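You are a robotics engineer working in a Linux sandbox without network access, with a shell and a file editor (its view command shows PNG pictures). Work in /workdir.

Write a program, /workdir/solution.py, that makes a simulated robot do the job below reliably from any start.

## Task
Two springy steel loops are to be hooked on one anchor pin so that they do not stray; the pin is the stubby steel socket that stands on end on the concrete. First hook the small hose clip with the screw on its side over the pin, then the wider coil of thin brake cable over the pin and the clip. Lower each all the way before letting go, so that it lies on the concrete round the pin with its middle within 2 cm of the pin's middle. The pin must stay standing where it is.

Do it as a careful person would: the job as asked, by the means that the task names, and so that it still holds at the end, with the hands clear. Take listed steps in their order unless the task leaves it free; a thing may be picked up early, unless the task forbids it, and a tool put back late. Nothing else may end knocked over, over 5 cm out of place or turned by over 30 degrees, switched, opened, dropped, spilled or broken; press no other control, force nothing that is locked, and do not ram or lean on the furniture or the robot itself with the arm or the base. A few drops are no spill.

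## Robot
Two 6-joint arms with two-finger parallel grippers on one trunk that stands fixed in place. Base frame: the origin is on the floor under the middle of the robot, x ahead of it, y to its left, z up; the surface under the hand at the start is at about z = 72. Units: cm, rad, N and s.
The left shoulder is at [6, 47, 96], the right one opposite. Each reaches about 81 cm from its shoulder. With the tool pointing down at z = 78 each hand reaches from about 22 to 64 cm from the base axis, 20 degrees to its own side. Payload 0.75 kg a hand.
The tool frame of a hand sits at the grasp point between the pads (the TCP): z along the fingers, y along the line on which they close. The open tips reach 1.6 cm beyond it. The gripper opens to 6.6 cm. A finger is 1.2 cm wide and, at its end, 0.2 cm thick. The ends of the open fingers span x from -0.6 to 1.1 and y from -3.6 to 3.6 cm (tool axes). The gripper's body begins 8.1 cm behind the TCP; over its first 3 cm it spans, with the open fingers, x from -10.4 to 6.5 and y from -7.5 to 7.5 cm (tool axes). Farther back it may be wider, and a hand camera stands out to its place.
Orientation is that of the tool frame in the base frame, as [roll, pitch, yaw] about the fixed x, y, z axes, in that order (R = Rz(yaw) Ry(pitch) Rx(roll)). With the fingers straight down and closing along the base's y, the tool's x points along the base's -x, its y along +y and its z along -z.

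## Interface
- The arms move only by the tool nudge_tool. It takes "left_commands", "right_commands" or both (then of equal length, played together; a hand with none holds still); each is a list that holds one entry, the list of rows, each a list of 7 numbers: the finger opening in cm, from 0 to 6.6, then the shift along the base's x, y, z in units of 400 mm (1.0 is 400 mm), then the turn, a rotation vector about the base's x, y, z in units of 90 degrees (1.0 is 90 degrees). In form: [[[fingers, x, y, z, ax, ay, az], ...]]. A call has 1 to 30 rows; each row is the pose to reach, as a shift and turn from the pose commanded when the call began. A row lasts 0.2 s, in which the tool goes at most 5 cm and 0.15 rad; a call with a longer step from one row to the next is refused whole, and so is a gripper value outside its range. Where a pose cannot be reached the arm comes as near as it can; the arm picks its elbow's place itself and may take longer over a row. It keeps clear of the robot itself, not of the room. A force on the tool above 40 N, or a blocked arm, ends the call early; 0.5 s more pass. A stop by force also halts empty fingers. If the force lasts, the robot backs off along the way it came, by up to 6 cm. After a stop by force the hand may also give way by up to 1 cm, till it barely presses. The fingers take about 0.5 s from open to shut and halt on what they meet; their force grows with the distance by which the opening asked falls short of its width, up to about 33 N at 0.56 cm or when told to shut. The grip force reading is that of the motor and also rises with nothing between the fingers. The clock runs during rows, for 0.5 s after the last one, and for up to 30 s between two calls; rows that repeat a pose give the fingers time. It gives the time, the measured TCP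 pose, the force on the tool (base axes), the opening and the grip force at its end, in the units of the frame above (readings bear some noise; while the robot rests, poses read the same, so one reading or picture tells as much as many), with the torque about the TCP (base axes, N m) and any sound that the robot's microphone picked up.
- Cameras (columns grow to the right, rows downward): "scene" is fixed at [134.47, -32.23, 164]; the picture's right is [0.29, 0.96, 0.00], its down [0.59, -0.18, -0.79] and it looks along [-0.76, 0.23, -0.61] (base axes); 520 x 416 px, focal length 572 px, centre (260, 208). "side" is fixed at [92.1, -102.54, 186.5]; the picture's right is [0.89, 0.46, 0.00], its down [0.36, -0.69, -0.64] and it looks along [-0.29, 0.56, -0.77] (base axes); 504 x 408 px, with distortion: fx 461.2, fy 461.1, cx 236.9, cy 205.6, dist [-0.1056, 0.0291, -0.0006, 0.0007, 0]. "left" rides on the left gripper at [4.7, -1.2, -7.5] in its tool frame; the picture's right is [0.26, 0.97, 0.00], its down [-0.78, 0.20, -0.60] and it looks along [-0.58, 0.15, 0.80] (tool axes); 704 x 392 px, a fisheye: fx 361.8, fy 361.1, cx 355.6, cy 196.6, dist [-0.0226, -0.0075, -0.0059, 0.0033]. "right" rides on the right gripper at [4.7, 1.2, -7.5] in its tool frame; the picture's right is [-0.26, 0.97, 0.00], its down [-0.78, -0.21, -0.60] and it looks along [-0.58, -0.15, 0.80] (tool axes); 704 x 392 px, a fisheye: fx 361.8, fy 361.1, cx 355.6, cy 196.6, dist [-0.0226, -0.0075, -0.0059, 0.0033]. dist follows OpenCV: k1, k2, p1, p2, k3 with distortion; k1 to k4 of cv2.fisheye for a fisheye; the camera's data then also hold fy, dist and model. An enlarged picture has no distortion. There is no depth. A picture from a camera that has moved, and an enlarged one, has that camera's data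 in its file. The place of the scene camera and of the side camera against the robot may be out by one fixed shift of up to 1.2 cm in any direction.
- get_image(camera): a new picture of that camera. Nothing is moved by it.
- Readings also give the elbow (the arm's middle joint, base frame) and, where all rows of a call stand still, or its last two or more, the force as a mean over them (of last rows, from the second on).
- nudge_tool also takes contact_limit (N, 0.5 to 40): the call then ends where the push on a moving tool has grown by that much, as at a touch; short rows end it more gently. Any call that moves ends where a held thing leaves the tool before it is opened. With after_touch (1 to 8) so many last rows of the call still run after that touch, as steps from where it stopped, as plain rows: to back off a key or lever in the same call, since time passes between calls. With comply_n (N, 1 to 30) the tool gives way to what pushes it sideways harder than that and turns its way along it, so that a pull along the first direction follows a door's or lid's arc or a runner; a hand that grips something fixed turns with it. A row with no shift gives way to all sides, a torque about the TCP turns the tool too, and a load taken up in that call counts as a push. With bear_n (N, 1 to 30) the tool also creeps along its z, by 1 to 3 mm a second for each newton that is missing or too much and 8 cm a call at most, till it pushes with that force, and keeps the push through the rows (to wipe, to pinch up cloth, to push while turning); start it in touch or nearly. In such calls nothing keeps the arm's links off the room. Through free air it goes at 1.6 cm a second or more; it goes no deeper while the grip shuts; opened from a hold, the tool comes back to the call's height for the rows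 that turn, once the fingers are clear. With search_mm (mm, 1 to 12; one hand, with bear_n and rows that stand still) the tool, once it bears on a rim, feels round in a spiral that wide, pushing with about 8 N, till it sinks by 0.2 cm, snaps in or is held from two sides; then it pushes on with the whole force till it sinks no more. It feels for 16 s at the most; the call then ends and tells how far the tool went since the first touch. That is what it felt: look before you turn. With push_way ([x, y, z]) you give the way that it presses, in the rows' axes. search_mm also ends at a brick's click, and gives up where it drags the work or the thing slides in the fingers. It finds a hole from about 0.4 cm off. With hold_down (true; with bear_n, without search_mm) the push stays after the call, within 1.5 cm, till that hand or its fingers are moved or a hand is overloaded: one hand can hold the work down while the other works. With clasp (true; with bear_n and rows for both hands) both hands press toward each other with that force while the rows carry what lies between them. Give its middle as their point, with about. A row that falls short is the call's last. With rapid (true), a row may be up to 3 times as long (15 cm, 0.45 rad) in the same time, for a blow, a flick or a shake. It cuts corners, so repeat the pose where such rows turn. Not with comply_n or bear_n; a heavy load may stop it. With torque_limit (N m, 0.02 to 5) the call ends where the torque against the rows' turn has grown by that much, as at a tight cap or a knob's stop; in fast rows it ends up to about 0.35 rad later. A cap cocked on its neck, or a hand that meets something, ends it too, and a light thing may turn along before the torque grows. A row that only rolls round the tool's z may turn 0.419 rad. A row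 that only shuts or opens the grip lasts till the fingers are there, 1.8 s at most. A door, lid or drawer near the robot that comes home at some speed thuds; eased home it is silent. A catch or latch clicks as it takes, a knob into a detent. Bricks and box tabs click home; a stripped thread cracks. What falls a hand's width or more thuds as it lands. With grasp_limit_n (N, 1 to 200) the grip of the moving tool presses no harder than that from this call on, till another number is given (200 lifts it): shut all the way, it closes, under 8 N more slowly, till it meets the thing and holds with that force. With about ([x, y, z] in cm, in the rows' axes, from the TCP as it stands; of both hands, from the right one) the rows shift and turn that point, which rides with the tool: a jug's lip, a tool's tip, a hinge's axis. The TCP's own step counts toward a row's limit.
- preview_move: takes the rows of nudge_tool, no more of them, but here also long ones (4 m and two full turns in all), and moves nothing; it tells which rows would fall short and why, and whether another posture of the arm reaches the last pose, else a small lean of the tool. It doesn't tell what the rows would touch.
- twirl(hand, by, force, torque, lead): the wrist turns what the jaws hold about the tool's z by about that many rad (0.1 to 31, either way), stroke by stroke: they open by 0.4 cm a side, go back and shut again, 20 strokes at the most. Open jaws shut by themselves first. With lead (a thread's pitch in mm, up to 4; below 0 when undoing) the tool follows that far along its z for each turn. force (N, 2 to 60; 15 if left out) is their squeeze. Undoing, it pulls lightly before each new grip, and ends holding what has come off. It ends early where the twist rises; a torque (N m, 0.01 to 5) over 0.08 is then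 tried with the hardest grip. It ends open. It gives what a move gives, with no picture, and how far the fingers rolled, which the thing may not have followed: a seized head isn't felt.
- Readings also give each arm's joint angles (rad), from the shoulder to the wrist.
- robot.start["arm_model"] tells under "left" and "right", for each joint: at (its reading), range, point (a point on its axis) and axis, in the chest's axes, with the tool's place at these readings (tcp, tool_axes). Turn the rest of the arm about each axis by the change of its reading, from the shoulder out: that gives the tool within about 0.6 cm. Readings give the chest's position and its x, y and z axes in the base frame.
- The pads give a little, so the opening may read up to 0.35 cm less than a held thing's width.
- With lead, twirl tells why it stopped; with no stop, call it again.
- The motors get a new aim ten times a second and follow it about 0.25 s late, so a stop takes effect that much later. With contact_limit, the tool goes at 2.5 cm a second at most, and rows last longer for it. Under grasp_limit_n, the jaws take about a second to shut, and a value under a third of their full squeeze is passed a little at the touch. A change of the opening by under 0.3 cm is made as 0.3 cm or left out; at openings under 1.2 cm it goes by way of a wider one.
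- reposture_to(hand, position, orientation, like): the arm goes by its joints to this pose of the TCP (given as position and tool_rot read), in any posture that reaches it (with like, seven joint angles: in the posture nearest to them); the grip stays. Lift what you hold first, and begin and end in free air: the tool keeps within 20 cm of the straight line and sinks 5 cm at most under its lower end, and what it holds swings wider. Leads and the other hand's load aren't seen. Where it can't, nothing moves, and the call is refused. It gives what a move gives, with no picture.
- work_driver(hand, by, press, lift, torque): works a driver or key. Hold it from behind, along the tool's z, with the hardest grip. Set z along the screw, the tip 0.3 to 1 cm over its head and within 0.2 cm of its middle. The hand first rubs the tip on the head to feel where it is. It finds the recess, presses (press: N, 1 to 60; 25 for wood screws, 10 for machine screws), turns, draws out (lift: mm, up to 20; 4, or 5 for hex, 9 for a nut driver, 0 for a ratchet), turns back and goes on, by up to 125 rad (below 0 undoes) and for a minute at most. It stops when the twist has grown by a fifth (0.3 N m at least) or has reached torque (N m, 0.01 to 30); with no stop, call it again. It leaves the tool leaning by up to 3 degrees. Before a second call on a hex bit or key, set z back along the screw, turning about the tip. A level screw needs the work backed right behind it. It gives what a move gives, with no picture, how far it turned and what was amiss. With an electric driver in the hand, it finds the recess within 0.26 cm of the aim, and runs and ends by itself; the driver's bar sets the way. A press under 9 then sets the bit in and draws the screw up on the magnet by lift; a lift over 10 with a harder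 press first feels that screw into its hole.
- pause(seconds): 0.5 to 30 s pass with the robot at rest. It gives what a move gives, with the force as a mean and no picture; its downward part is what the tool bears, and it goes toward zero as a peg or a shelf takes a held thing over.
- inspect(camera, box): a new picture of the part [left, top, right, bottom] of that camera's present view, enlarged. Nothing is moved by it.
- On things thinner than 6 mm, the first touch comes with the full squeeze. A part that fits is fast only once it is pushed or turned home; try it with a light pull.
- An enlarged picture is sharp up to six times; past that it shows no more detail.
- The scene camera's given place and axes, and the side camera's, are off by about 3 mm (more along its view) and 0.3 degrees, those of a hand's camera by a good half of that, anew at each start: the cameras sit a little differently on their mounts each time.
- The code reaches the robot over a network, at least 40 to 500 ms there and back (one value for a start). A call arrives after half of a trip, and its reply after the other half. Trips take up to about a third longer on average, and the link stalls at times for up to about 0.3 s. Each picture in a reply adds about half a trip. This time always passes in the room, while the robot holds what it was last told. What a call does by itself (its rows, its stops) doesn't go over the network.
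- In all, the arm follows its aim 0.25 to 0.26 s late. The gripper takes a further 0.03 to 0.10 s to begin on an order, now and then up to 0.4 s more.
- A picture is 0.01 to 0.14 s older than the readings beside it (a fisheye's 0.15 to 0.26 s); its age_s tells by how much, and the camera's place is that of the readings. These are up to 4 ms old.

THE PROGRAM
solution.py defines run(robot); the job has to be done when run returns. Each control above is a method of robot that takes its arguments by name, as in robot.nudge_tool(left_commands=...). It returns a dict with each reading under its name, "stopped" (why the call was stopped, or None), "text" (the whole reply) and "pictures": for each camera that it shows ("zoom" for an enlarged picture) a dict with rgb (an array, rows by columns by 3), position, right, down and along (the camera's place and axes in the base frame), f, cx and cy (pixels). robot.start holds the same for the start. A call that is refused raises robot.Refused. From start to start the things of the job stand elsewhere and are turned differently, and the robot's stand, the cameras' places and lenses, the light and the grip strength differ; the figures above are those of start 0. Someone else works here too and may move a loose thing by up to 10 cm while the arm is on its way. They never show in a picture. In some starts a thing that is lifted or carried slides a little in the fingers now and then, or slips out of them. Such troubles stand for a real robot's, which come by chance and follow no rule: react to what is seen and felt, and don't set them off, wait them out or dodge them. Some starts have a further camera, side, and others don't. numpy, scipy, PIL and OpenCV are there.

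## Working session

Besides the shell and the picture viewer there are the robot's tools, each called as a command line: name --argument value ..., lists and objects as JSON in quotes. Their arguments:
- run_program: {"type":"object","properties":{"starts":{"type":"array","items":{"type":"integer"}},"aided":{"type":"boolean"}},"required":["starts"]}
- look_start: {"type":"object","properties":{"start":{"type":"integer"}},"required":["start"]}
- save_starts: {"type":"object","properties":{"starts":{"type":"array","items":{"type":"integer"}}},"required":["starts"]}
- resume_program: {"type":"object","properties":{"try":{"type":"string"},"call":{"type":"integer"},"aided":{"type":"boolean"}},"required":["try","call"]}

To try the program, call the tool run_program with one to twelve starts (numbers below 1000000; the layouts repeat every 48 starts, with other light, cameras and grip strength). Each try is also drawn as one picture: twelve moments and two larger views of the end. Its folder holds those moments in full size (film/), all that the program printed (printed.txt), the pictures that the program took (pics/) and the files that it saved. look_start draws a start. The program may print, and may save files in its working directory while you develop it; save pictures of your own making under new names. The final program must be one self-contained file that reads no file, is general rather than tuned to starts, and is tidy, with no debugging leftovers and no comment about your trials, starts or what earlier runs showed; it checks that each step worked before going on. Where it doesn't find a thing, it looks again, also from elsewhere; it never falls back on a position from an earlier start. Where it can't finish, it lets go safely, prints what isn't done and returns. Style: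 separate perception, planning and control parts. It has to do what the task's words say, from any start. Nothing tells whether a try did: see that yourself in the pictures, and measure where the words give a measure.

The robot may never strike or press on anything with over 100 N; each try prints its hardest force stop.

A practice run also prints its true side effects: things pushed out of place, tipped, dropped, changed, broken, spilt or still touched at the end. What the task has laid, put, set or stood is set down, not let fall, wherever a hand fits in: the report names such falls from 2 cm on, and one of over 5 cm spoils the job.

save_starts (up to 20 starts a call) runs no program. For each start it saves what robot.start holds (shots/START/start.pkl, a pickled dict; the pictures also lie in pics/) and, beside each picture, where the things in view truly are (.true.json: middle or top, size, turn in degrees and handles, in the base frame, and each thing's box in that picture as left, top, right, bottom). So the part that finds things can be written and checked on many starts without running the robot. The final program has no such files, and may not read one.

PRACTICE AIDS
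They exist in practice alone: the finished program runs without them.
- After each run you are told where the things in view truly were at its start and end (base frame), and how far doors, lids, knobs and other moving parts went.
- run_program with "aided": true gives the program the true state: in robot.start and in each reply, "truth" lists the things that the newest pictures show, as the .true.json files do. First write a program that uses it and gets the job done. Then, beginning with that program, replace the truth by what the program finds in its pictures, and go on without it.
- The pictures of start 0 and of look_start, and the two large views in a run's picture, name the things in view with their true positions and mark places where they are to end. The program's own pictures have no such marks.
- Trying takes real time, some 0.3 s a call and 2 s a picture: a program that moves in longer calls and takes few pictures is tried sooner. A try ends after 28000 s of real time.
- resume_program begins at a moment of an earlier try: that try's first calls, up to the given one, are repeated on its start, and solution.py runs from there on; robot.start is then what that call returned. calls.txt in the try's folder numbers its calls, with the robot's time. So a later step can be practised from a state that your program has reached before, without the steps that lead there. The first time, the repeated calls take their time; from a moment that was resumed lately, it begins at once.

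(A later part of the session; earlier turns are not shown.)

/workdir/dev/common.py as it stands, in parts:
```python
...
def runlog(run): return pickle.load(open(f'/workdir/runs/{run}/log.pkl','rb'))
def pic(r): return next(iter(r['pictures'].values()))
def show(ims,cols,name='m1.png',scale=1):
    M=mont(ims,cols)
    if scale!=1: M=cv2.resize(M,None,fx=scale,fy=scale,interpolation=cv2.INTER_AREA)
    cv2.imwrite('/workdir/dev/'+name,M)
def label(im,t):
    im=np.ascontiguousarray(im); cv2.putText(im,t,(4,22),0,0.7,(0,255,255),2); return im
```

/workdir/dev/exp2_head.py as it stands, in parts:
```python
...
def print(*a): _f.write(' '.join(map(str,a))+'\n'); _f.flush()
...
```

run_program --starts '[45,31,25,3,47,13,22,15]' --aided true

```text
start 45: the program crashed; ended at 74 s after 48 calls; force stops 0; side effects: none; picture: runs/007_start45/film.png
truly, at the start (base frame, cm): hose clip middle [44.3, 26.6, 72.6], turned 48.0 degrees; concrete work stage top [60.0, 12.0, 72.0], turned -90.0 degrees; coiled brake cable middle [34.4, -4.6, 72.2], turned -17.0 degrees; socket middle [57.9, -0.7, 73.4], turned -90.0 degrees; screwdriver middle [65.8, 21.1, 72.8], turned -152.0 degrees; pliers handle middle [62.7, -16.4, 72.5], turned to 0.0 degrees (shut 0.0, open 28.0); black pliers middle [62.5, -17.5, 72.5], turned 10.0 degrees; pliers handle middle [61.8, -22.0, 72.6], turned to 0.0 degrees (shut 0.0, open 28.0); red pliers middle [62.3, -24.2, 72.6], turned 2.0 degrees; 13 mm spanner middle [59.1, -29.0, 72.3], turned -177.0 degrees; steel pin middle [67.9, 5.1, 72.3], turned -177.0 degrees; 22 mm washer middle [71.2, 25.4, 72.1], turned -90.0 degrees
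truly, at the end (base frame, cm): hose clip middle [42.8, 27.4, 72.6], turned 42.0 degrees; concrete work stage top [60.0, 12.0, 72.0], turned -90.0 degrees; coiled brake cable middle [34.4, -4.6, 72.2], turned -17.0 degrees; screwdriver middle [65.8, 21.1, 72.8], turned -152.0 degrees; open tin middle [28.0, -49.0, 75.7], turned -90.0 degrees; 22 mm washer middle [71.2, 25.4, 72.1], turned -90.0 degrees; socket middle [57.9, -0.7, 73.4], turned -90.0 degrees; 10 mm spanner middle [73.0, 12.8, 72.3], turned 152.0 degrees; steel pin middle [67.9, 5.1, 72.3], turned -177.0 degrees; 15 mm spanner middle [74.6, 39.7, 72.4], turned 165.0 degrees; crank dust cap middle [75.0, 15.0, 72.4], turned -90.0 degrees; crank dust cap middle [74.2, 8.4, 72.4], turned -90.0 degrees; 13 mm spanner middle [59.1, -29.0, 72.3], turned -177.0 degrees; pedal middle [36.3, -64.1, 73.0], turned -10.0 degrees; red pliers middle [62.3, -24.2, 72.6], turned 2.0 degrees; pliers handle middle [61.8, -22.0, 72.6], turned to 0.0 degrees (shut 0.0, open 28.0)
truly, parts that move: pliers handle turns from 0 (shut) to 28 (open) degrees: 0 at the start, 0 to 0 on the way, 0 at the end; pliers handle turns from 0 (shut) to 28 (open) degrees: 0 at the start, 0 to 0 on the way, 0 at the end; pedal platform turns from 0 (shut) to 360 (open) degrees: 0 at the start, 0 to 0 on the way, 0 at the end; pliers handle turns from 0 (shut) to 28 (open) degrees: 0 at the start, 0 to 0 on the way, 0 at the end
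Traceback (most recent call last):
  File "solution.py", line 178, in run
    carry(s,min(SH,key=lambda h:need(h,c)),name,lambda:np.array([38,0,72.]),False)
    ~~~~~^^^^^^^^^^^^^^^^^^^^^^^^^^^^^^^^^^^^^^^^^^^^^^^^^^^^^^^^^^^^^^^^^^^^^^^^^
  File "solution.py", line 144, in carry
    a.go(a.pos+4*up,R,tag='lift',step=0.7); a.img(); s.say(name); a.zoom(a.pos+a.rot@g,rad,'held_'+name[0])
    ~~~~^^^^^^^^^^^^^^^^^^^^^^^^^^^^^^^^^^
  File "solution.py", line 76, in go
    if rep['stopped']: s.cmd=(s.pos,s.rot); raise RuntimeError(rep['stopped'])
                                            ^^^^^^^^^^^^^^^^^^^^^^^^^^^^^^^^^^
RuntimeError: stopped in row 7 (left hand): the held thing left the tool; the commanded pose is now the measured one

start 31: the program ran to its end; ended at 109 s after 108 calls; force stops 0; side effects: none; picture: runs/007_start31/film.png
truly, at the start (base frame, cm): hose clip middle [31.8, 9.6, 72.6], turned -95.0 degrees; concrete work stage top [60.0, 7.0, 72.0], turned -90.0 degrees; coiled brake cable middle [44.4, -26.0, 72.2], turned -2.0 degrees; socket middle [52.2, -1.9, 73.4], turned -90.0 degrees; pliers handle middle [61.8, -27.0, 72.6], turned to 0.0 degrees (shut 0.0, open 28.0); pliers handle middle [62.7, -21.4, 72.5], turned to 0.0 degrees (shut 0.0, open 28.0); 13 mm spanner middle [59.1, -34.0, 72.3], turned -177.0 degrees; black pliers middle [62.5, -22.5, 72.5], turned 10.0 degrees; red pliers middle [62.3, -29.2, 72.6], turned 2.0 degrees; screwdriver middle [65.8, 16.0, 72.8], turned -152.0 degrees; freewheel middle [74.8, -30.9, 73.9], turned -80.0 degrees; open tin middle [28.0, -54.0, 75.7], turned -90.0 degrees; steel pin middle [67.9, 0.1, 72.3], turned -177.0 degrees; socket wrench middle [75.3, -7.2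, 73.0], turned -168.0 degrees
truly, at the end (base frame, cm): hose clip middle [52.2, -1.8, 72.6], turned -115.0 degrees; concrete work stage top [60.0, 7.0, 72.0], turned -90.0 degrees; coiled brake cable middle [52.4, -1.8, 72.2], turned 14.0 degrees; socket middle [52.2, -1.9, 73.4], turned -90.0 degrees; steel pin middle [67.9, 0.1, 72.3], turned -177.0 degrees; screwdriver middle [65.8, 16.0, 72.8], turned -152.0 degrees; pliers handle middle [62.7, -21.4, 72.5], turned to 0.0 degrees (shut 0.0, open 28.0); black pliers middle [62.5, -22.5, 72.5], turned 10.0 degrees; 10 mm spanner middle [73.0, 7.8, 72.3], turned 152.0 degrees; crank dust cap middle [74.2, 3.4, 72.4], turned -90.0 degrees; pliers handle middle [61.8, -27.0, 72.6], turned to 0.0 degrees (shut 0.0, open 28.0); socket wrench middle [75.3, -7.2, 73.0], turned -168.0 degrees; red pliers middle [62.3, -29.2, 72.6], turned 2.0 degrees; crank dust cap middle [75.0, 10.0, 72.4], turned -90.0 degrees; 13 mm spanner middle [59.1, -34.0, 72.3], turned -177.0 degrees; steel pipe middle [79.7, -13.4, 73.2], turned -157.0 degrees
truly, parts that move: pliers handle turns from 0 (shut) to 28 (open) degrees: 0 at the start, 0 to 0 on the way, 0 at the end; pliers handle turns from 0 (shut) to 28 (open) degrees: 0 at the start, 0 to 0 on the way, 0 at the end; pedal platform turns from 0 (shut) to 360 (open) degrees: 0 at the start, 0 to 0 on the way, 0 at the end; pliers handle turns from 0 (shut) to 28 (open) degrees: 0 at the start, 0 to 0 on the way, 0 at the end

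start 25: the program ran to its end; ended at 143 s after 108 calls; force stops 1, the hardest at 40 N; side effects: none; picture: runs/007_start25/film.png
truly, at the start (base frame, cm): hose clip middle [48.2, 18.1, 72.6], turned -23.0 degrees; concrete work stage top [60.0, 17.0, 72.0], turned -90.0 degrees; coiled brake cable middle [46.7, -9.0, 72.2], turned -91.0 degrees; socket middle [37.9, 12.6, 73.4], turned -90.0 degrees; screwdriver middle [65.8, 26.0, 72.8], turned -152.0 degrees; 13 mm spanner middle [59.1, -24.0, 72.3], turned -177.0 degrees; pliers handle middle [61.8, -17.0, 72.6], turned to 0.0 degrees (shut 0.0, open 28.0); pliers handle middle [62.7, -11.4, 72.5], turned to 0.0 degrees (shut 0.0, open 28.0); red pliers middle [62.3, -19.2, 72.6], turned 2.0 degrees; black pliers middle [62.5, -12.5, 72.5], turned 10.0 degrees; open tin middle [28.0, -44.0, 75.7], turned -90.0 degrees; steel pin middle [67.9, 10.1, 72.3], turned -177.0 degrees; 22 mm washer middle [71.2, 30.4, 72.1], turned -90.0 degrees; 10 mm spanner middle [73.0, 17.8, 72.3], turned 152.0 degrees
truly, at the end (base frame, cm): hose clip middle [38.1, 12.2, 72.6], turned -36.0 degrees; concrete work stage top [60.0, 17.0, 72.0], turned -90.0 degrees; coiled brake cable middle [37.6, 12.5, 72.2], turned -74.0 degrees; socket middle [37.9, 12.6, 73.4], turned -90.0 degrees; screwdriver middle [65.8, 26.0, 72.8], turned -152.0 degrees; steel pin middle [67.9, 10.1, 72.3], turned -177.0 degrees; pliers handle middle [62.7, -11.4, 72.5], turned to 0.0 degrees (shut 0.0, open 28.0); black pliers middle [62.5, -12.5, 72.5], turned 10.0 degrees; pliers handle middle [61.8, -17.0, 72.6], turned to 0.0 degrees (shut 0.0, open 28.0); red pliers middle [62.3, -19.2, 72.6], turned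 2.0 degrees; 10 mm spanner middle [73.0, 17.8, 72.3], turned 152.0 degrees; 13 mm spanner middle [59.1, -24.0, 72.3], turned -177.0 degrees; crank dust cap middle [74.2, 13.4, 72.4], turned -90.0 degrees; crank dust cap middle [75.0, 20.0, 72.4], turned -90.0 degrees; socket wrench middle [75.3, 2.8, 73.0], turned -168.0 degrees; 22 mm washer middle [71.2, 30.4, 72.1], turned -90.0 degrees
truly, parts that move: pliers handle turns from 0 (shut) to 28 (open) degrees: 0 at the start, 0 to 0 on the way, 0 at the end; pliers handle turns from 0 (shut) to 28 (open) degrees: 0 at the start, 0 to 0 on the way, 0 at the end; pedal platform turns from 0 (shut) to 360 (open) degrees: 0 at the start, 0 to 0 on the way, 0 at the end; pliers handle turns from 0 (shut) to 28 (open) degrees: 0 at the start, 0 to 0 on the way, 0 at the end

start 3: the program ran to its end; ended at 116 s after 108 calls; force stops 0; side effects: none; picture: runs/007_start3/film.png
truly, at the start (base frame, cm): hose clip middle [58.2, 22.2, 72.6], turned 17.0 degrees; concrete work stage top [65.0, 12.0, 72.0], turned -90.0 degrees; coiled brake cable middle [38.5, -11.1, 72.2], turned 172.0 degrees; socket middle [60.2, 7.1, 73.4], turned -90.0 degrees; pliers handle middle [67.7, -16.4, 72.5], turned to 0.0 degrees (shut 0.0, open 28.0); black pliers middle [67.5, -17.5, 72.5], turned 10.0 degrees; pliers handle middle [66.8, -22.0, 72.6], turned to 0.0 degrees (shut 0.0, open 28.0); 13 mm spanner middle [64.1, -29.0, 72.3], turned -177.0 degrees; red pliers middle [67.3, -24.2, 72.6], turned 2.0 degrees; screwdriver middle [70.8, 21.0, 72.8], turned -152.0 degrees; steel pin middle [72.9, 5.1, 72.3], turned -177.0 degrees; open tin middle [33.0, -49.0, 75.7], turned -90.0 degrees
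truly, at the end (base frame, cm): hose clip middle [60.4, 6.9, 72.6], turned 13.0 degrees; concrete work stage top [65.0, 12.0, 72.0], turned -90.0 degrees; coiled brake cable middle [60.4, 6.8, 72.2], turned -171.0 degrees; socket middle [60.2, 7.1, 73.4], turned -90.0 degrees; screwdriver middle [70.8, 21.0, 72.8], turned -152.0 degrees; steel pin middle [72.9, 5.1, 72.3], turned -177.0 degrees; 10 mm spanner middle [78.0, 12.8, 72.3], turned 152.0 degrees; open tin middle [33.0, -49.0, 75.7], turned -90.0 degrees; crank dust cap middle [79.2, 8.4, 72.4], turned -90.0 degrees; crank dust cap middle [80.0, 15.0, 72.4], turned -90.0 degrees; 22 mm washer middle [76.2, 25.4, 72.1], turned -90.0 degrees; pliers handle middle [67.7, -16.4, 72.5], turned to 0.0 degrees (shut 0.0, open 28.0); socket wrench middle [80.3, -2.2, 73.0], turned -168.0 degrees; black pliers middle [67.5, -17.5, 72.5], turned 10.0 degrees; rusty bolt middle [86.3, 10.1, 72.6], turned -90.0 degrees; pliers handle middle [66.8, -22.0, 72.6], turned to 0.0 degrees (shut 0.0, open 28.0)
truly, parts that move: pliers handle turns from 0 (shut) to 28 (open) degrees: 0 at the start, 0 to 0 on the way, 0 at the end; pliers handle turns from 0 (shut) to 28 (open) degrees: 0 at the start, 0 to 0 on the way, 0 at the end; pedal platform turns from 0 (shut) to 360 (open) degrees: 0 at the start, 0 to 0 on the way, 0 at the end; pliers handle turns from 0 (shut) to 28 (open) degrees: 0 at the start, 0 to 0 on the way, 0 at the end

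start 47: the program ran to its end; ended at 131 s after 108 calls; force stops 1, the hardest at 43 N; side effects: none; picture: runs/007_start47/film.png
truly, at the start (base frame, cm): hose clip middle [50.3, 21.7, 72.6], turned -111.0 degrees; concrete work stage top [60.0, 17.0, 72.0], turned -90.0 degrees; coiled brake cable middle [38.7, -23.5, 72.2], turned 86.0 degrees; socket middle [54.1, -2.6, 73.4], turned -90.0 degrees; 13 mm spanner middle [59.1, -24.0, 72.3], turned -177.0 degrees; pliers handle middle [61.8, -17.0, 72.6], turned to 0.0 degrees (shut 0.0, open 28.0); red pliers middle [62.3, -19.2, 72.6], turned 2.0 degrees; pliers handle middle [62.7, -11.4, 72.5], turned to 0.0 degrees (shut 0.0, open 28.0); black pliers middle [62.5, -12.5, 72.5], turned 10.0 degrees; screwdriver middle [65.8, 26.0, 72.8], turned -152.0 degrees; steel pin middle [67.9, 10.1, 72.3], turned -177.0 degrees; open tin middle [28.0, -44.0, 75.7], turned -90.0 degrees; 10 mm spanner middle [73.0, 17.8, 72.3], turned 152.0 degrees; freewheel middle [74.8, -20.9, 73.9], turned -80.0 degrees; crank dust cap middle [74.2, 13.4, 72.4], turned -90.0 degrees; 22 mm washer middle [71.2, 30.4, 72.1], turned -90.0 degrees
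truly, at the end (base frame, cm): hose clip middle [54.2, -2.5, 72.6], turned -114.0 degrees; concrete work stage top [60.0, 17.0, 72.0], turned -90.0 degrees; coiled brake cable middle [54.1, -2.3, 72.2], turned 89.0 degrees; socket middle [54.1, -2.6, 73.4], turned -90.0 degrees; pliers handle middle [62.7, -11.4, 72.5], turned to 0.0 degrees (shut 0.0, open 28.0); black pliers middle [62.5, -12.5, 72.5], turned 10.0 degrees; pliers handle middle [61.8, -17.0, 72.6], turned to 0.0 degrees (shut 0.0, open 28.0); red pliers middle [62.3, -19.2, 72.6], turned 2.0 degrees; 13 mm spanner middle [59.1, -24.0, 72.3], turned -177.0 degrees; steel pin middle [67.9, 10.1, 72.3], turned -177.0 degrees; socket wrench middle [75.3, 2.8, 73.0], turned -168.0 degrees; steel pipe middle [79.7, -3.4, 73.2], turned -157.0 degrees; freewheel middle [74.8, -20.9, 73.9], turned -80.0 degrees; crank dust cap middle [74.2, 13.4, 72.4], turned -90.0 degrees; screwdriver middle [65.8, 26.0, 72.8], turned -152.0 degrees; 10 mm spanner middle [73.0, 17.8, 72.3], turned 152.0 degrees
truly, parts that move: pliers handle turns from 0 (shut) to 28 (open) degrees: 0 at the start, 0 to 0 on the way, 0 at the end; pliers handle turns from 0 (shut) to 28 (open) degrees: 0 at the start, 0 to 0 on the way, 0 at the end; pedal platform turns from 0 (shut) to 360 (open) degrees: 0 at the start, 0 to 0 on the way, 0 at the end; pliers handle turns from 0 (shut) to 28 (open) degrees: 0 at the start, 0 to 0 on the way, 0 at the end

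start 13: the program crashed; ended at 77 s after 51 calls; force stops 0; side effects: none; picture: runs/007_start13/film.png
truly, at the start (base frame, cm): hose clip middle [37.4, 4.6, 72.6], turned 88.0 degrees; concrete work stage top [60.0, 12.0, 72.0], turned -90.0 degrees; coiled brake cable middle [34.2, -11.5, 72.2], turned -126.0 degrees; socket middle [36.2, -1.4, 73.4], turned -90.0 degrees; open tin middle [28.0, -49.0, 75.7], turned -90.0 degrees; 13 mm spanner middle [59.1, -29.0, 72.3], turned -177.0 degrees; red pliers middle [62.3, -24.2, 72.6], turned 2.0 degrees; pliers handle middle [61.8, -22.0, 72.6], turned to 0.0 degrees (shut 0.0, open 28.0); black pliers middle [62.5, -17.5, 72.5], turned 10.0 degrees; pliers handle middle [62.7, -16.4, 72.5], turned to 0.0 degrees (shut 0.0, open 28.0); pedal middle [36.3, -64.1, 73.0], turned -10.0 degrees; grease jar middle [67.6, -49.5, 77.3], turned -90.0 degrees; screwdriver middle [65.8, 21.0, 72.8], turned -152.0 degrees; freewheel middle [74.8, -25.9, 73.9], turned -80.0 degrees; pedal platform middle [36.0, -65.4, 73.0], turned to 0.0 degrees (shut 0.0, open 360.0); claw hammer middle [74.0, -37.0, 73.2], turned -35.0 degrees
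truly, at the end (base frame, cm): hose clip middle [32.1, -0.7, 72.6], turned 111.0 degrees; concrete work stage top [60.0, 12.0, 72.0], turned -90.0 degrees; coiled brake cable middle [34.2, -11.5, 72.2], turned -126.0 degrees; socket middle [36.2, -1.4, 73.4], turned -90.0 degrees; open tin middle [28.0, -49.0, 75.7], turned -90.0 degrees; pliers handle middle [62.7, -16.4, 72.5], turned to 0.0 degrees (shut 0.0, open 28.0); black pliers middle [62.5, -17.5, 72.5], turned 10.0 degrees; screwdriver middle [65.8, 21.0, 72.8], turned -152.0 degrees; steel pin middle [67.9, 5.1, 72.3], turned -177.0 degrees; 13 mm spanner middle [59.1, -29.0, 72.3], turned -177.0 degrees; pliers handle middle [61.8, -22.0, 72.6], turned to 0.0 degrees (shut 0.0, open 28.0); red pliers middle [62.3, -24.2, 72.6], turned 2.0 degrees; pedal middle [36.3, -64.1, 73.0], turned -10.0 degrees; pedal platform middle [36.0, -65.4, 73.0], turned to 0.0 degrees (shut 0.0, open 360.0); 10 mm spanner middle [73.0, 12.8, 72.3], turned 152.0 degrees; crank dust cap middle [74.2, 8.4, 72.4], turned -90.0 degrees
truly, parts that move: pliers handle turns from 0 (shut) to 28 (open) degrees: 0 at the start, 0 to 0 on the way, 0 at the end; pliers handle turns from 0 (shut) to 28 (open) degrees: 0 at the start, 0 to 0 on the way, 0 at the end; pedal platform turns from 0 (shut) to 360 (open) degrees: 0 at the start, 0 to 0 on the way, 0 at the end; pliers handle turns from 0 (shut) to 28 (open) degrees: 0 at the start, 0 to 0 on the way, 0 at the end
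Traceback (most recent call last):
  File "solution.py", line 179, in run
    elif carry(s,h,name,lambda:s.at(PIN),True): break
         ~~~~~^^^^^^^^^^^^^^^^^^^^^^^^^^^^^^^^
  File "solution.py", line 150, in carry
    a.go(d-R2@g2+5*up-back,R2,tag='standoff'); a.img(); s.say(name,PIN)
    ~~~~^^^^^^^^^^^^^^^^^^^^^^^^^^^^^^^^^^^^^
  File "solution.py", line 76, in go
    if rep['stopped']: s.cmd=(s.pos,s.rot); raise RuntimeError(rep['stopped'])
                                            ^^^^^^^^^^^^^^^^^^^^^^^^^^^^^^^^^^
RuntimeError: stopped in row 4 (left hand): the held thing left the tool; the commanded pose is now the measured one

start 22: the program ran to its end; ended at 122 s after 108 calls; force stops 0; side effects: none; picture: runs/007_start22/film.png
truly, at the start (base frame, cm): hose clip middle [45.6, 6.5, 72.6], turned 106.0 degrees; concrete work stage top [65.0, 12.0, 72.0], turned -90.0 degrees; coiled brake cable middle [44.1, -5.4, 72.2], turned 140.0 degrees; screwdriver middle [70.8, 21.0, 72.8], turned -152.0 degrees; socket middle [57.4, 1.3, 73.4], turned -90.0 degrees; 13 mm spanner middle [64.1, -29.0, 72.3], turned -177.0 degrees; pliers handle middle [66.8, -22.0, 72.6], turned to 0.0 degrees (shut 0.0, open 28.0); open tin middle [33.0, -49.0, 75.7], turned -90.0 degrees; red pliers middle [67.3, -24.2, 72.6], turned 2.0 degrees; pliers handle middle [67.7, -16.4, 72.5], turned to 0.0 degrees (shut 0.0, open 28.0); black pliers middle [67.5, -17.5, 72.5], turned 10.0 degrees; 22 mm washer middle [76.2, 25.4, 72.1], turned -90.0 degrees; steel pin middle [72.9, 5.1, 72.3], turned -177.0 degrees; 10 mm spanner middle [78.0, 12.8, 72.3], turned 152.0 degrees; crank dust cap middle [80.0, 15.0, 72.4], turned -90.0 degrees
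truly, at the end (base frame, cm): hose clip middle [57.6, 1.3, 72.6], turned 111.0 degrees; concrete work stage top [65.0, 12.0, 72.0], turned -90.0 degrees; coiled brake cable middle [57.6, 1.2, 72.2], turned 150.0 degrees; socket middle [57.4, 1.3, 73.4], turned -90.0 degrees; steel pin middle [72.9, 5.1, 72.3], turned -177.0 degrees; screwdriver middle [70.8, 21.0, 72.8], turned -152.0 degrees; open tin middle [33.0, -49.0, 75.7], turned -90.0 degrees; pliers handle middle [67.7, -16.4, 72.5], turned to 0.0 degrees (shut 0.0, open 28.0); black pliers middle [67.5, -17.5, 72.5], turned 10.0 degrees; 10 mm spanner middle [78.0, 12.8, 72.3], turned 152.0 degrees; crank dust cap middle [79.2, 8.4, 72.4], turned -90.0 degrees; pliers handle middle [66.8, -22.0, 72.6], turned to 0.0 degrees (shut 0.0, open 28.0); crank dust cap middle [80.0, 15.0, 72.4], turned -90.0 degrees; socket wrench middle [80.3, -2.2, 73.0], turned -168.0 degrees; red pliers middle [67.3, -24.2, 72.6], turned 2.0 degrees; 22 mm washer middle [76.2, 25.4, 72.1], turned -90.0 degrees
truly, parts that move: pliers handle turns from 0 (shut) to 28 (open) degrees: 0 at the start, 0 to 0 on the way, 0 at the end; pliers handle turns from 0 (shut) to 28 (open) degrees: 0 at the start, 0 to 0 on the way, 0 at the end; pedal platform turns from 0 (shut) to 360 (open) degrees: 0 at the start, 0 to 0 on the way, 0 at the end; pliers handle turns from 0 (shut) to 28 (open) degrees: 0 at the start, 0 to 0 on the way, 0 at the end

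start 15: the program crashed; ended at 91 s after 81 calls; force stops 1, the hardest at 40 N; side effects: none; picture: runs/007_start15/film.png
truly, at the start (base frame, cm): hose clip middle [34.0, 18.7, 72.6], turned -177.0 degrees; concrete work stage top [60.0, 7.0, 72.0], turned -90.0 degrees; coiled brake cable middle [33.5, -23.0, 72.2], turned -130.0 degrees; socket middle [38.7, 6.7, 73.4], turned -90.0 degrees; screwdriver middle [65.8, 16.0, 72.8], turned -152.0 degrees; pliers handle middle [62.7, -21.4, 72.5], turned to 0.0 degrees (shut 0.0, open 28.0); black pliers middle [62.5, -22.5, 72.5], turned 10.0 degrees; pliers handle middle [61.8, -27.0, 72.6], turned to 0.0 degrees (shut 0.0, open 28.0); 13 mm spanner middle [59.1, -34.0, 72.3], turned -177.0 degrees; red pliers middle [62.3, -29.2, 72.6], turned 2.0 degrees; 22 mm washer middle [71.2, 20.4, 72.1], turned -90.0 degrees; steel pin middle [67.9, 0.1, 72.3], turned -177.0 degrees; 10 mm spanner middle [73.0, 7.8, 72.3], turned 152.0 degrees; 15 mm spanner middle [74.6, 34.7, 72.4], turned 165.0 degrees
truly, at the end (base frame, cm): hose clip middle [38.9, 6.5, 72.6], turned 176.0 degrees; concrete work stage top [60.0, 7.0, 72.0], turned -90.0 degrees; coiled brake cable middle [33.5, -23.0, 72.2], turned -130.0 degrees; socket middle [38.7, 6.7, 73.4], turned -90.0 degrees; 13 mm spanner middle [59.1, -34.0, 72.3], turned -177.0 degrees; pliers handle middle [61.8, -27.0, 72.6], turned to 0.0 degrees (shut 0.0, open 28.0); pliers handle middle [62.7, -21.4, 72.5], turned to 0.0 degrees (shut 0.0, open 28.0); black pliers middle [62.5, -22.5, 72.5], turned 10.0 degrees; red pliers middle [62.3, -29.2, 72.6], turned 2.0 degrees; open tin middle [28.0, -54.0, 75.7], turned -90.0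 degrees; steel pin middle [67.9, 0.1, 72.3], turned -177.0 degrees; screwdriver middle [65.8, 16.0, 72.8], turned -152.0 degrees
truly, parts that move: pliers handle turns from 0 (shut) to 28 (open) degrees: 0 at the start, 0 to 0 on the way, 0 at the end; pliers handle turns from 0 (shut) to 28 (open) degrees: 0 at the start, 0 to 0 on the way, 0 at the end; pedal platform turns from 0 (shut) to 360 (open) degrees: 0 at the start, 0 to 0 on the way, 0 at the end; pliers handle turns from 0 (shut) to 28 (open) degrees: 0 at the start, 0 to 0 on the way, 0 at the end
Traceback (most recent call last):
  File "solution.py", line 179, in run
    elif carry(s,h,name,lambda:s.at(PIN),True): break
         ~~~~~^^^^^^^^^^^^^^^^^^^^^^^^^^^^^^^^
  File "solution.py", line 141, in carry
    if name==CO: a.go(c-R@g-0.6*up,R,tag='press',step=0.5,learn=False)
                 ~~~~^^^^^^^^^^^^^^^^^^^^^^^^^^^^^^^^^^^^^^^^^^^^^^^^^
  File "solution.py", line 76, in go
    if rep['stopped']: s.cmd=(s.pos,s.rot); raise RuntimeError(rep['stopped'])
                                            ^^^^^^^^^^^^^^^^^^^^^^^^^^^^^^^^^^
RuntimeError: stopped in row 3 (right hand): the force on the tool passed its limit at 40 N (the readings are from after the stop); the commanded pose is now the measured one
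```

```bash
cd /workdir/dev; python3 -c "
from common import *
np.set_printoptions(precision=2,suppress=True,linewidth=200)
for run in ['007_start25','007_start47','007_start15','007_start45','007_start13']:
    L=runlog(run); print(run)
    for i,(tag,r) in enumerate(L):
        if r.get('stopped'):
            for tag,r in L[i-3:i+1]:
              if 'left_position' in r:
                h='left' if 'left hand' in L[i][1]['stopped'] else 'right'
                print(' ',i,tag,h,r[h+'_position'],r[h+'_wrist_force'],r[h+'_joint angles'],r[h+'_width'],r[h+'_gripper_force'],(r['stopped'] or '')[:90])
print('max force vs elbow')
rows=[]
for run in glob.glob('../runs/007*'):
    L=runlog(os.path.basename(run))
    for tag,r in L:
        if 'left_position' in r:
            for h in ('left','right'): rows.append((r[h+'_joint angles'][3],np.linalg.norm(r[h+'_wrist_force'])))
rows=np.array(rows)
for a in np.arange(0.2,1.8,0.1):
    m=(rows[:,0]>=a)&(rows[:,0]<a+0.1)
    if m.any(): print('%.1f'%a,m.sum(),np.percentile(rows[m,1],[50,90,100]))
"; grep -A1 -E "grip|tilt|in hand" ../runs/007_start45/notes.txt ../runs/007_start13/notes.txt -h | cut -c1-150
```

```text
007_start25
  83 down right [43.66, -6.02, 74.24] [-13.2, -14.6, 12.9] [0.84, 0.785, 0.0, 1.546, -0.091, 0.37, 0.162] 2.6 0.1 
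  83 press right [43.83, -5.84, 74.21] [-10.9, -10.3, 19.3] [0.843, 0.789, 0.0, 1.546, -0.122, 0.354, 0.195] 2.6 0.0 
  83 grip right [44.47, -6.22, 74.24] [5.8, 6.0, -0.1] [0.831, 0.792, 0.0, 1.541, -0.131, 0.354, 0.197] 0.57 27.1 stopped in row 1 (right hand): the force on the tool passed its limit at 40 N (the reading
007_start47
  83 down right [35.9, -20.18, 73.82] [-10.5, -9.3, 10.5] [0.749, 0.508, 0.0, 2.161, -0.264, 0.134, 0.375] 2.59 0.1 
  83 press right [35.94, -20.16, 73.76] [-15.4, -11.3, 32.0] [0.75, 0.51, 0.0, 2.161, -0.293, 0.133, 0.398] 2.62 0.8 
  83 grip right [36.01, -19.76, 73.8] [1.3, -0.3, -1.9] [0.754, 0.513, 0.0, 2.157, -0.293, 0.119, 0.398] 1.57 0.1 stopped in row 1 (right hand): the force on the tool passed its limit at 43 N (the reading
007_start15
  81 near right [30.67, -19.9, 75.22] [-6.9, -8.1, 7.2] [0.848, 0.424, 0.0, 2.208, -0.098, 0.297, 0.218] 2.6 0.0 
  81 down right [30.73, -19.89, 73.88] [-9.2, -10.6, 14.5] [0.843, 0.466, 0.0, 2.206, -0.087, 0.253, 0.211] 2.58 0.0 
  81 press right [30.72, -19.85, 73.89] [-1.6, -1.7, 5.0] [0.848, 0.466, 0.0, 2.206, -0.112, 0.253, 0.223] 2.58 0.1 stopped in row 3 (right hand): the force on the tool passed its limit at 40 N (the reading
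007_start45
  48 grip left [44.78, 26.37, 73.94] [-4.4, 2.5, 6.8] [0.489, 0.668, 0.0, 1.723, 0.002, 0.738, -0.01] 3.98 12.7 
  48 lift left [44.72, 26.53, 77.85] [-1.2, 0.7, -0.3] [0.489, 0.586, 0.0, 1.707, -0.005, 0.862, 0.002] 1.19 0.0 stopped in row 7 (left hand): the held thing left the tool; the commanded pose is now the 
007_start13
  51 lift left [37.61, 4.26, 77.69] [2.8, -4.1, -10.0] [0.934, 0.855, 0.0, 1.183, 0.0, 1.112, 0.005] 4.12 12.4 
  51 standoff left [34.24, -0.28, 79.16] [2.5, -3.2, -0.6] [1.033, 0.897, 0.0, 1.045, -0.002, 1.201, 0.023] 1.69 0.0 stopped in row 4 (left hand): the held thing left the tool; the commanded pose is now the 
max force vs elbow
0.3 1 [13.75 13.75 13.75]
0.5 5 [ 9.98 29.23 34.21]
0.6 20 [25.37 33.01 36.46]
0.7 44 [28.53 32.27 35.9 ]
0.8 21 [27.21 31.87 32.43]
0.9 46 [26.  29.2 32.6]
1.0 10 [22.65 28.06 28.74]
1.1 14 [16.01 22.03 27.33]
1.2 13 [17.8  21.13 22.31]
1.3 14 [ 6.69 18.89 20.36]
1.4 11 [13.4  19.74 21.24]
1.5 33 [15.56 18.2  24.44]
1.6 22 [17.03 19.7  20.64]
1.7 8 [ 7.45 14.91 15.98]
tilt 0.0
37 l high pos [44.36 26.46 82.55] err [-0.2  0.  -0.3] [ 0.   0.1 -0.3] qerr [ 2  2  9  1 -9 -4] Fz 3.6 w 6.6 0.0 
--
46 l grip pos [44.78 26.37 73.94] Fz 6.8 w 3.98 12.7 
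   truth [('hose clip', [44.3, 26.5, 72.6], 0)]
--
tilt 0.0
37 l high pos [37.1   4.41 82.29] err [-0.48  0.05 -0.56] [-0.1  0.2 -0.2] qerr [  5  -4  27   4 -23   0] Fz 1.2 w 6.6 0.1 
--
46 l grip pos [37.69  4.22 73.93] Fz 6.6 w 4.12 11.9 
   truth [('hose clip', [38.2, 4.7, 72.6], 0)]
--
in hand [0.07 0.8  1.29]
```

```bash
cd /workdir/dev; python3 -c "
from common import *
ims=[]
for run in ['007_start31','007_start25']:
  L=runlog(run)
  for i,(tag,r) in enumerate(L):
    if 'zoom' in r.get('pictures',{}) and tag.split(':')[0] in ('tile','look_s','look_c','look_h'):
        p=pic(r); ims.append(label(p['rgb'][...,::-1],f'{run[9:]} {i} {tag} {p[\"f\"]:.0f}'))
show(ims,5,scale=0.45)
ims=[]
for run in ['007_start31','007_start22']:
  L=runlog(run); seen=set()
  for i,(tag,r) in enumerate(L):
    if 'zoom' in r.get('pictures',{}) and tag.split(':')[0] in ('high_h','hover_h','over_h','over_p','hover_c','over_c','end_c') and (tag not in seen or tag[:6]=='over_p' and len(seen)>5 and 'x' not in seen):
        if tag in seen: seen.add('x')
        seen.add(tag)
        p=pic(r); ims.append(label(p['rgb'][...,::-1],f'{run[9:]} {i} {tag} {p[\"f\"]:.0f}'))
show(ims[:16],4,'m2.png',scale=0.55)
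"
```

```text
(no output)
```

View /workdir/dev/m1.png

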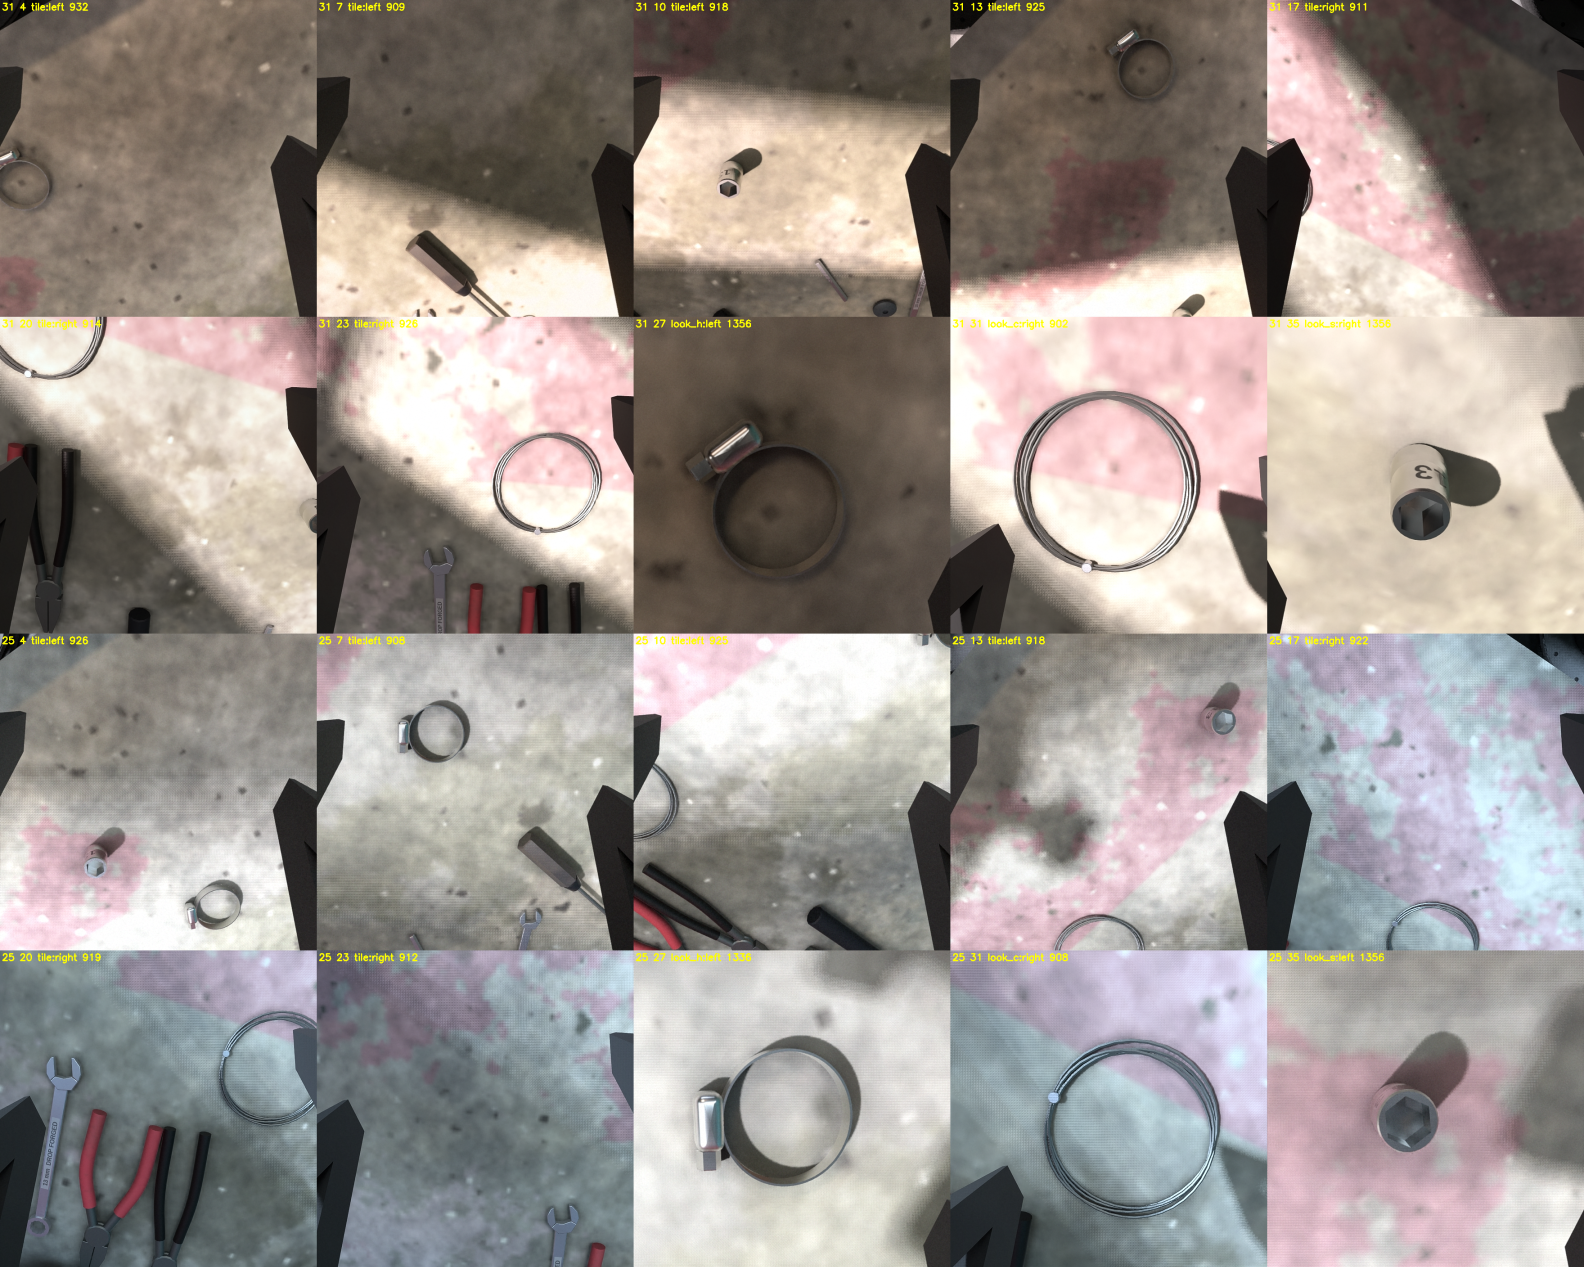

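View /workdir/dev/m2.png

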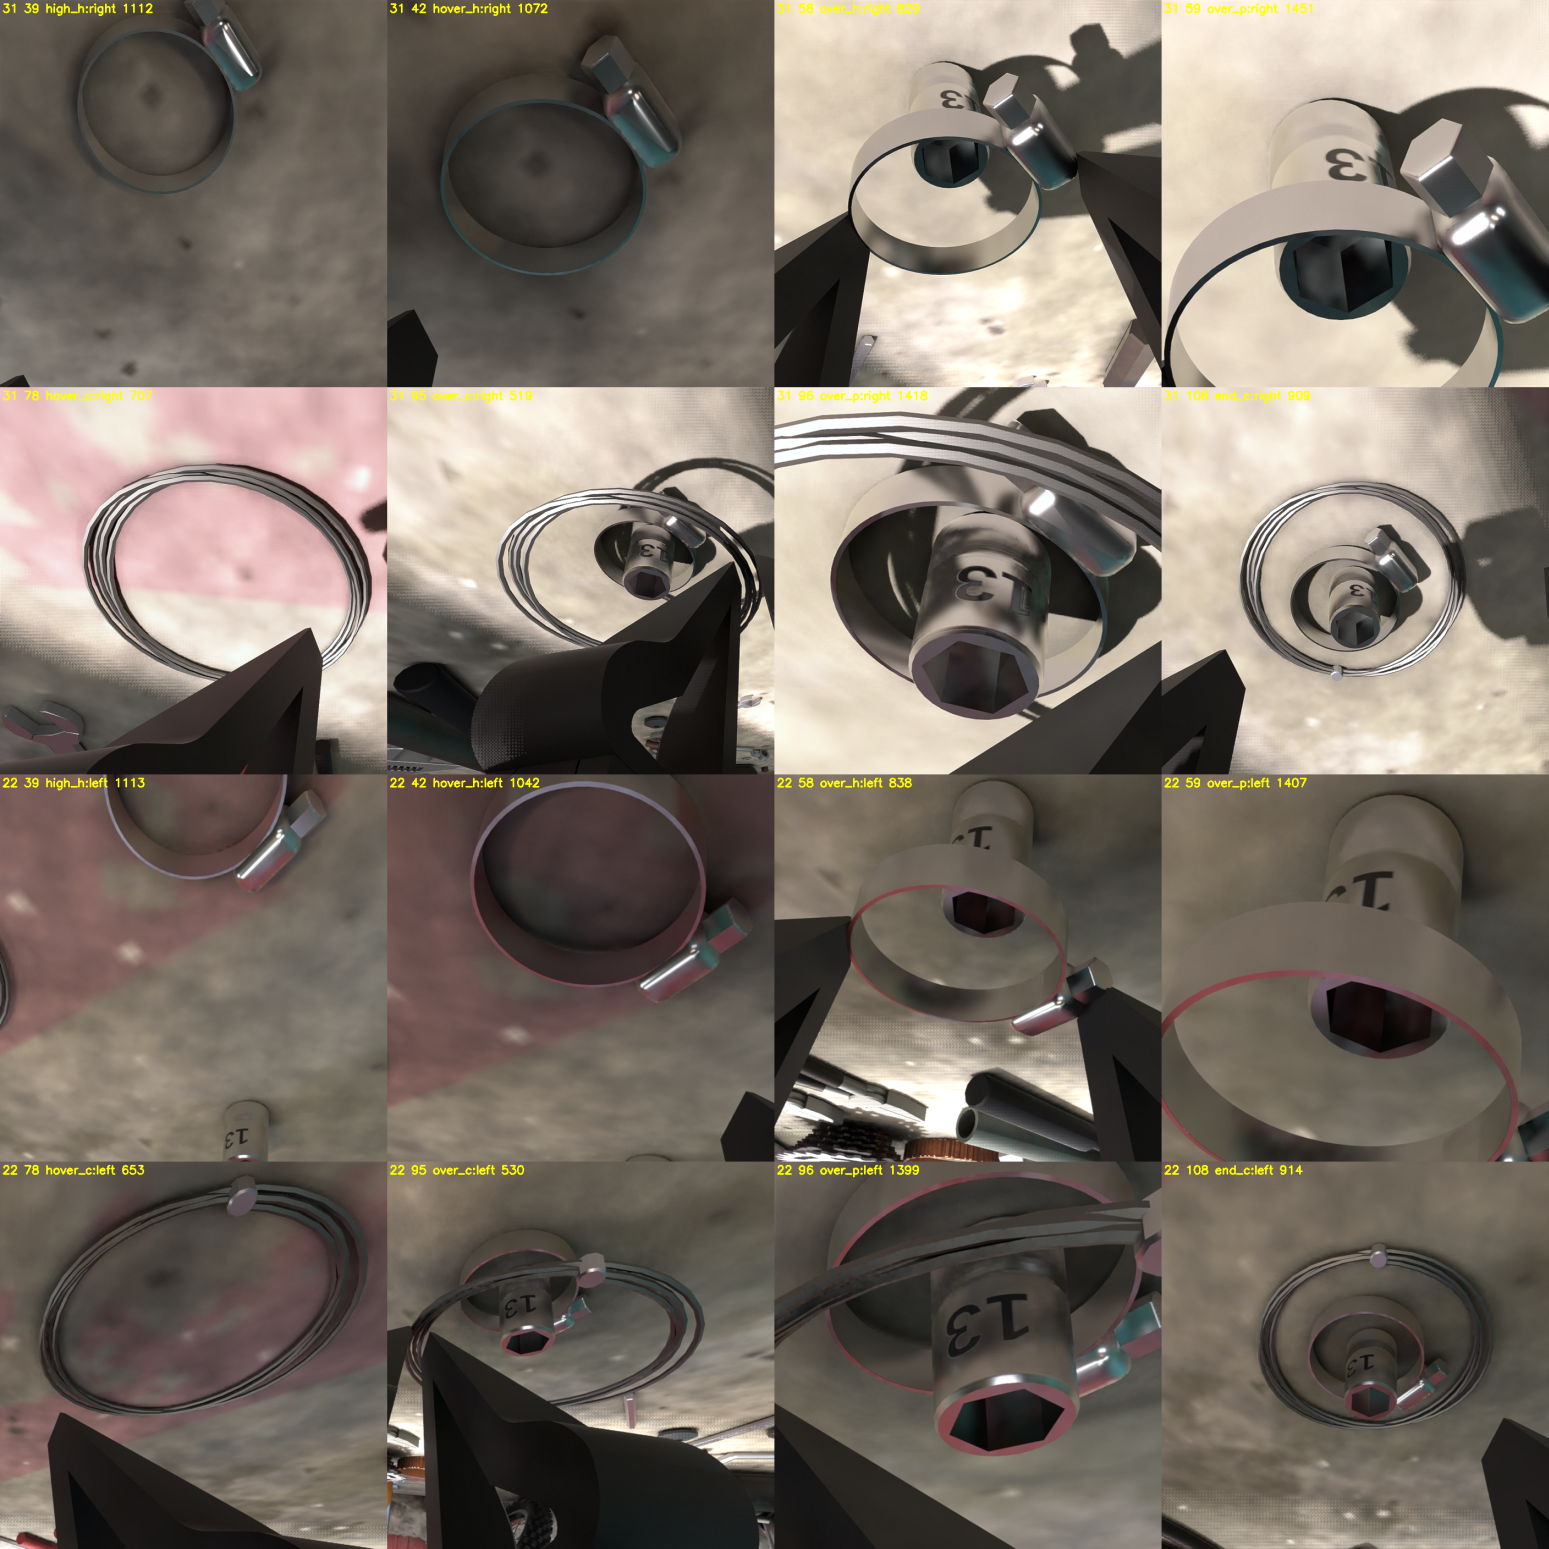

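```bash
cd /workdir/dev; cat > edges.py <<'E'
import numpy as np, cv2
from scipy import ndimage
def sharp_edges(rgb, K=3.0, floor=0.006):
    img = np.log(rgb.astype(np.float32) + 25)
    lum = img.mean(2, keepdims=True)
    img = lum + 0.7*(img-lum)
    fine = cv2.GaussianBlur(img, (0, 0), 1.3)
    band = fine - cv2.GaussianBlur(img, (0, 0), 4.0)
    gx, gy = (cv2.Sobel(band, cv2.CV_32F, *d, ksize=3) / 8 for d in ((1, 0), (0, 1)))
    fx, fy = (cv2.Sobel(fine, cv2.CV_32F, *d, ksize=3) / 8 for d in ((1, 0), (0, 1)))
    xx, yy, xy = ((a * b).mean(2) for a, b in ((gx, fx), (gy, fy), (gx*0.5, fy)))
    xy = xy + (gy*0.5*fx).mean(2)
    c, s = xx - yy, 2 * xy
    mag = np.sqrt(np.maximum(xx+yy,0))
    n = np.hypot(c,s)+1e-12; w=mag/n
    C, S = cv2.GaussianBlur(c*w,(0,0),2.0), cv2.GaussianBlur(s*w,(0,0),2.0)
    ang = 0.5*np.arctan2(S,C)
    coh = np.hypot(C,S)
    noise = np.median(mag)
    v,u = np.nonzero((mag > max(K*noise*0.6,floor*0.5)) & (coh > max(K*np.median(coh),floor*0.4)) & (coh>0.6*cv2.GaussianBlur(mag,(0,0),2.0)))
    nx,ny=np.cos(ang[v,u]),np.sin(ang[v,u])
    m0=mag[v,u]; a=ndimage.map_coordinates(mag,[v-ny,u-nx],order=1); b=ndimage.map_coordinates(mag,[v+ny,u+nx],order=1)
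    k=(m0>a)&(m0>=b)&(u>3)&(v>3)&(u<mag.shape[1]-4)&(v<mag.shape[0]-4)
    off=0.5*(a-b)[k]/(a+b-2*m0)[k]
    pts=np.c_[u[k]+off*nx[k],v[k]+off*ny[k]]
    m=np.zeros(mag.shape,np.uint8); m[v[k],u[k]]=1
    _,lab,st,_=cv2.connectedComponentsWithStats(m)
    ok=np.maximum(st[:,2],st[:,3])[lab[v[k],u[k]]]>=7
    return pts[ok],np.c_[nx[k],ny[k]][ok],m0[k][ok],noise,np.median(coh)
E
python3 -c "
from common import *
from edges import *
import time
ims=[]
for run,i in [('007_start31',13),('007_start31',27),('007_start25',4),('007_start25',20),('007_start22',58),('007_start22',95)]:
    p=pic(runlog(run)[i][1]); t=time.time(); P,N,M,no,co=sharp_edges(p['rgb']); print(len(P),no,co,time.time()-t)
    im=(p['rgb'][...,::-1]*0.5).astype(np.uint8); q=np.round(P).astype(int); im[q[:,1],q[:,0]]=np.where(M[:,None]>0.012,[0,255,255],[255,128,0])
    ims.append(im)
show(ims,3,scale=0.75)
"
```

```text
6279 0.004056575 0.0017112882 0.38236141204833984
6413 0.0038540354 0.0013336535 0.28322839736938477
5960 0.0044962866 0.0018914882 0.24889683723449707
20065 0.0045560813 0.00247731 0.27904272079467773
20621 0.0022635795 0.0015087421 0.2621743679046631
21313 0.0027961545 0.0016036904 0.25585007667541504
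```

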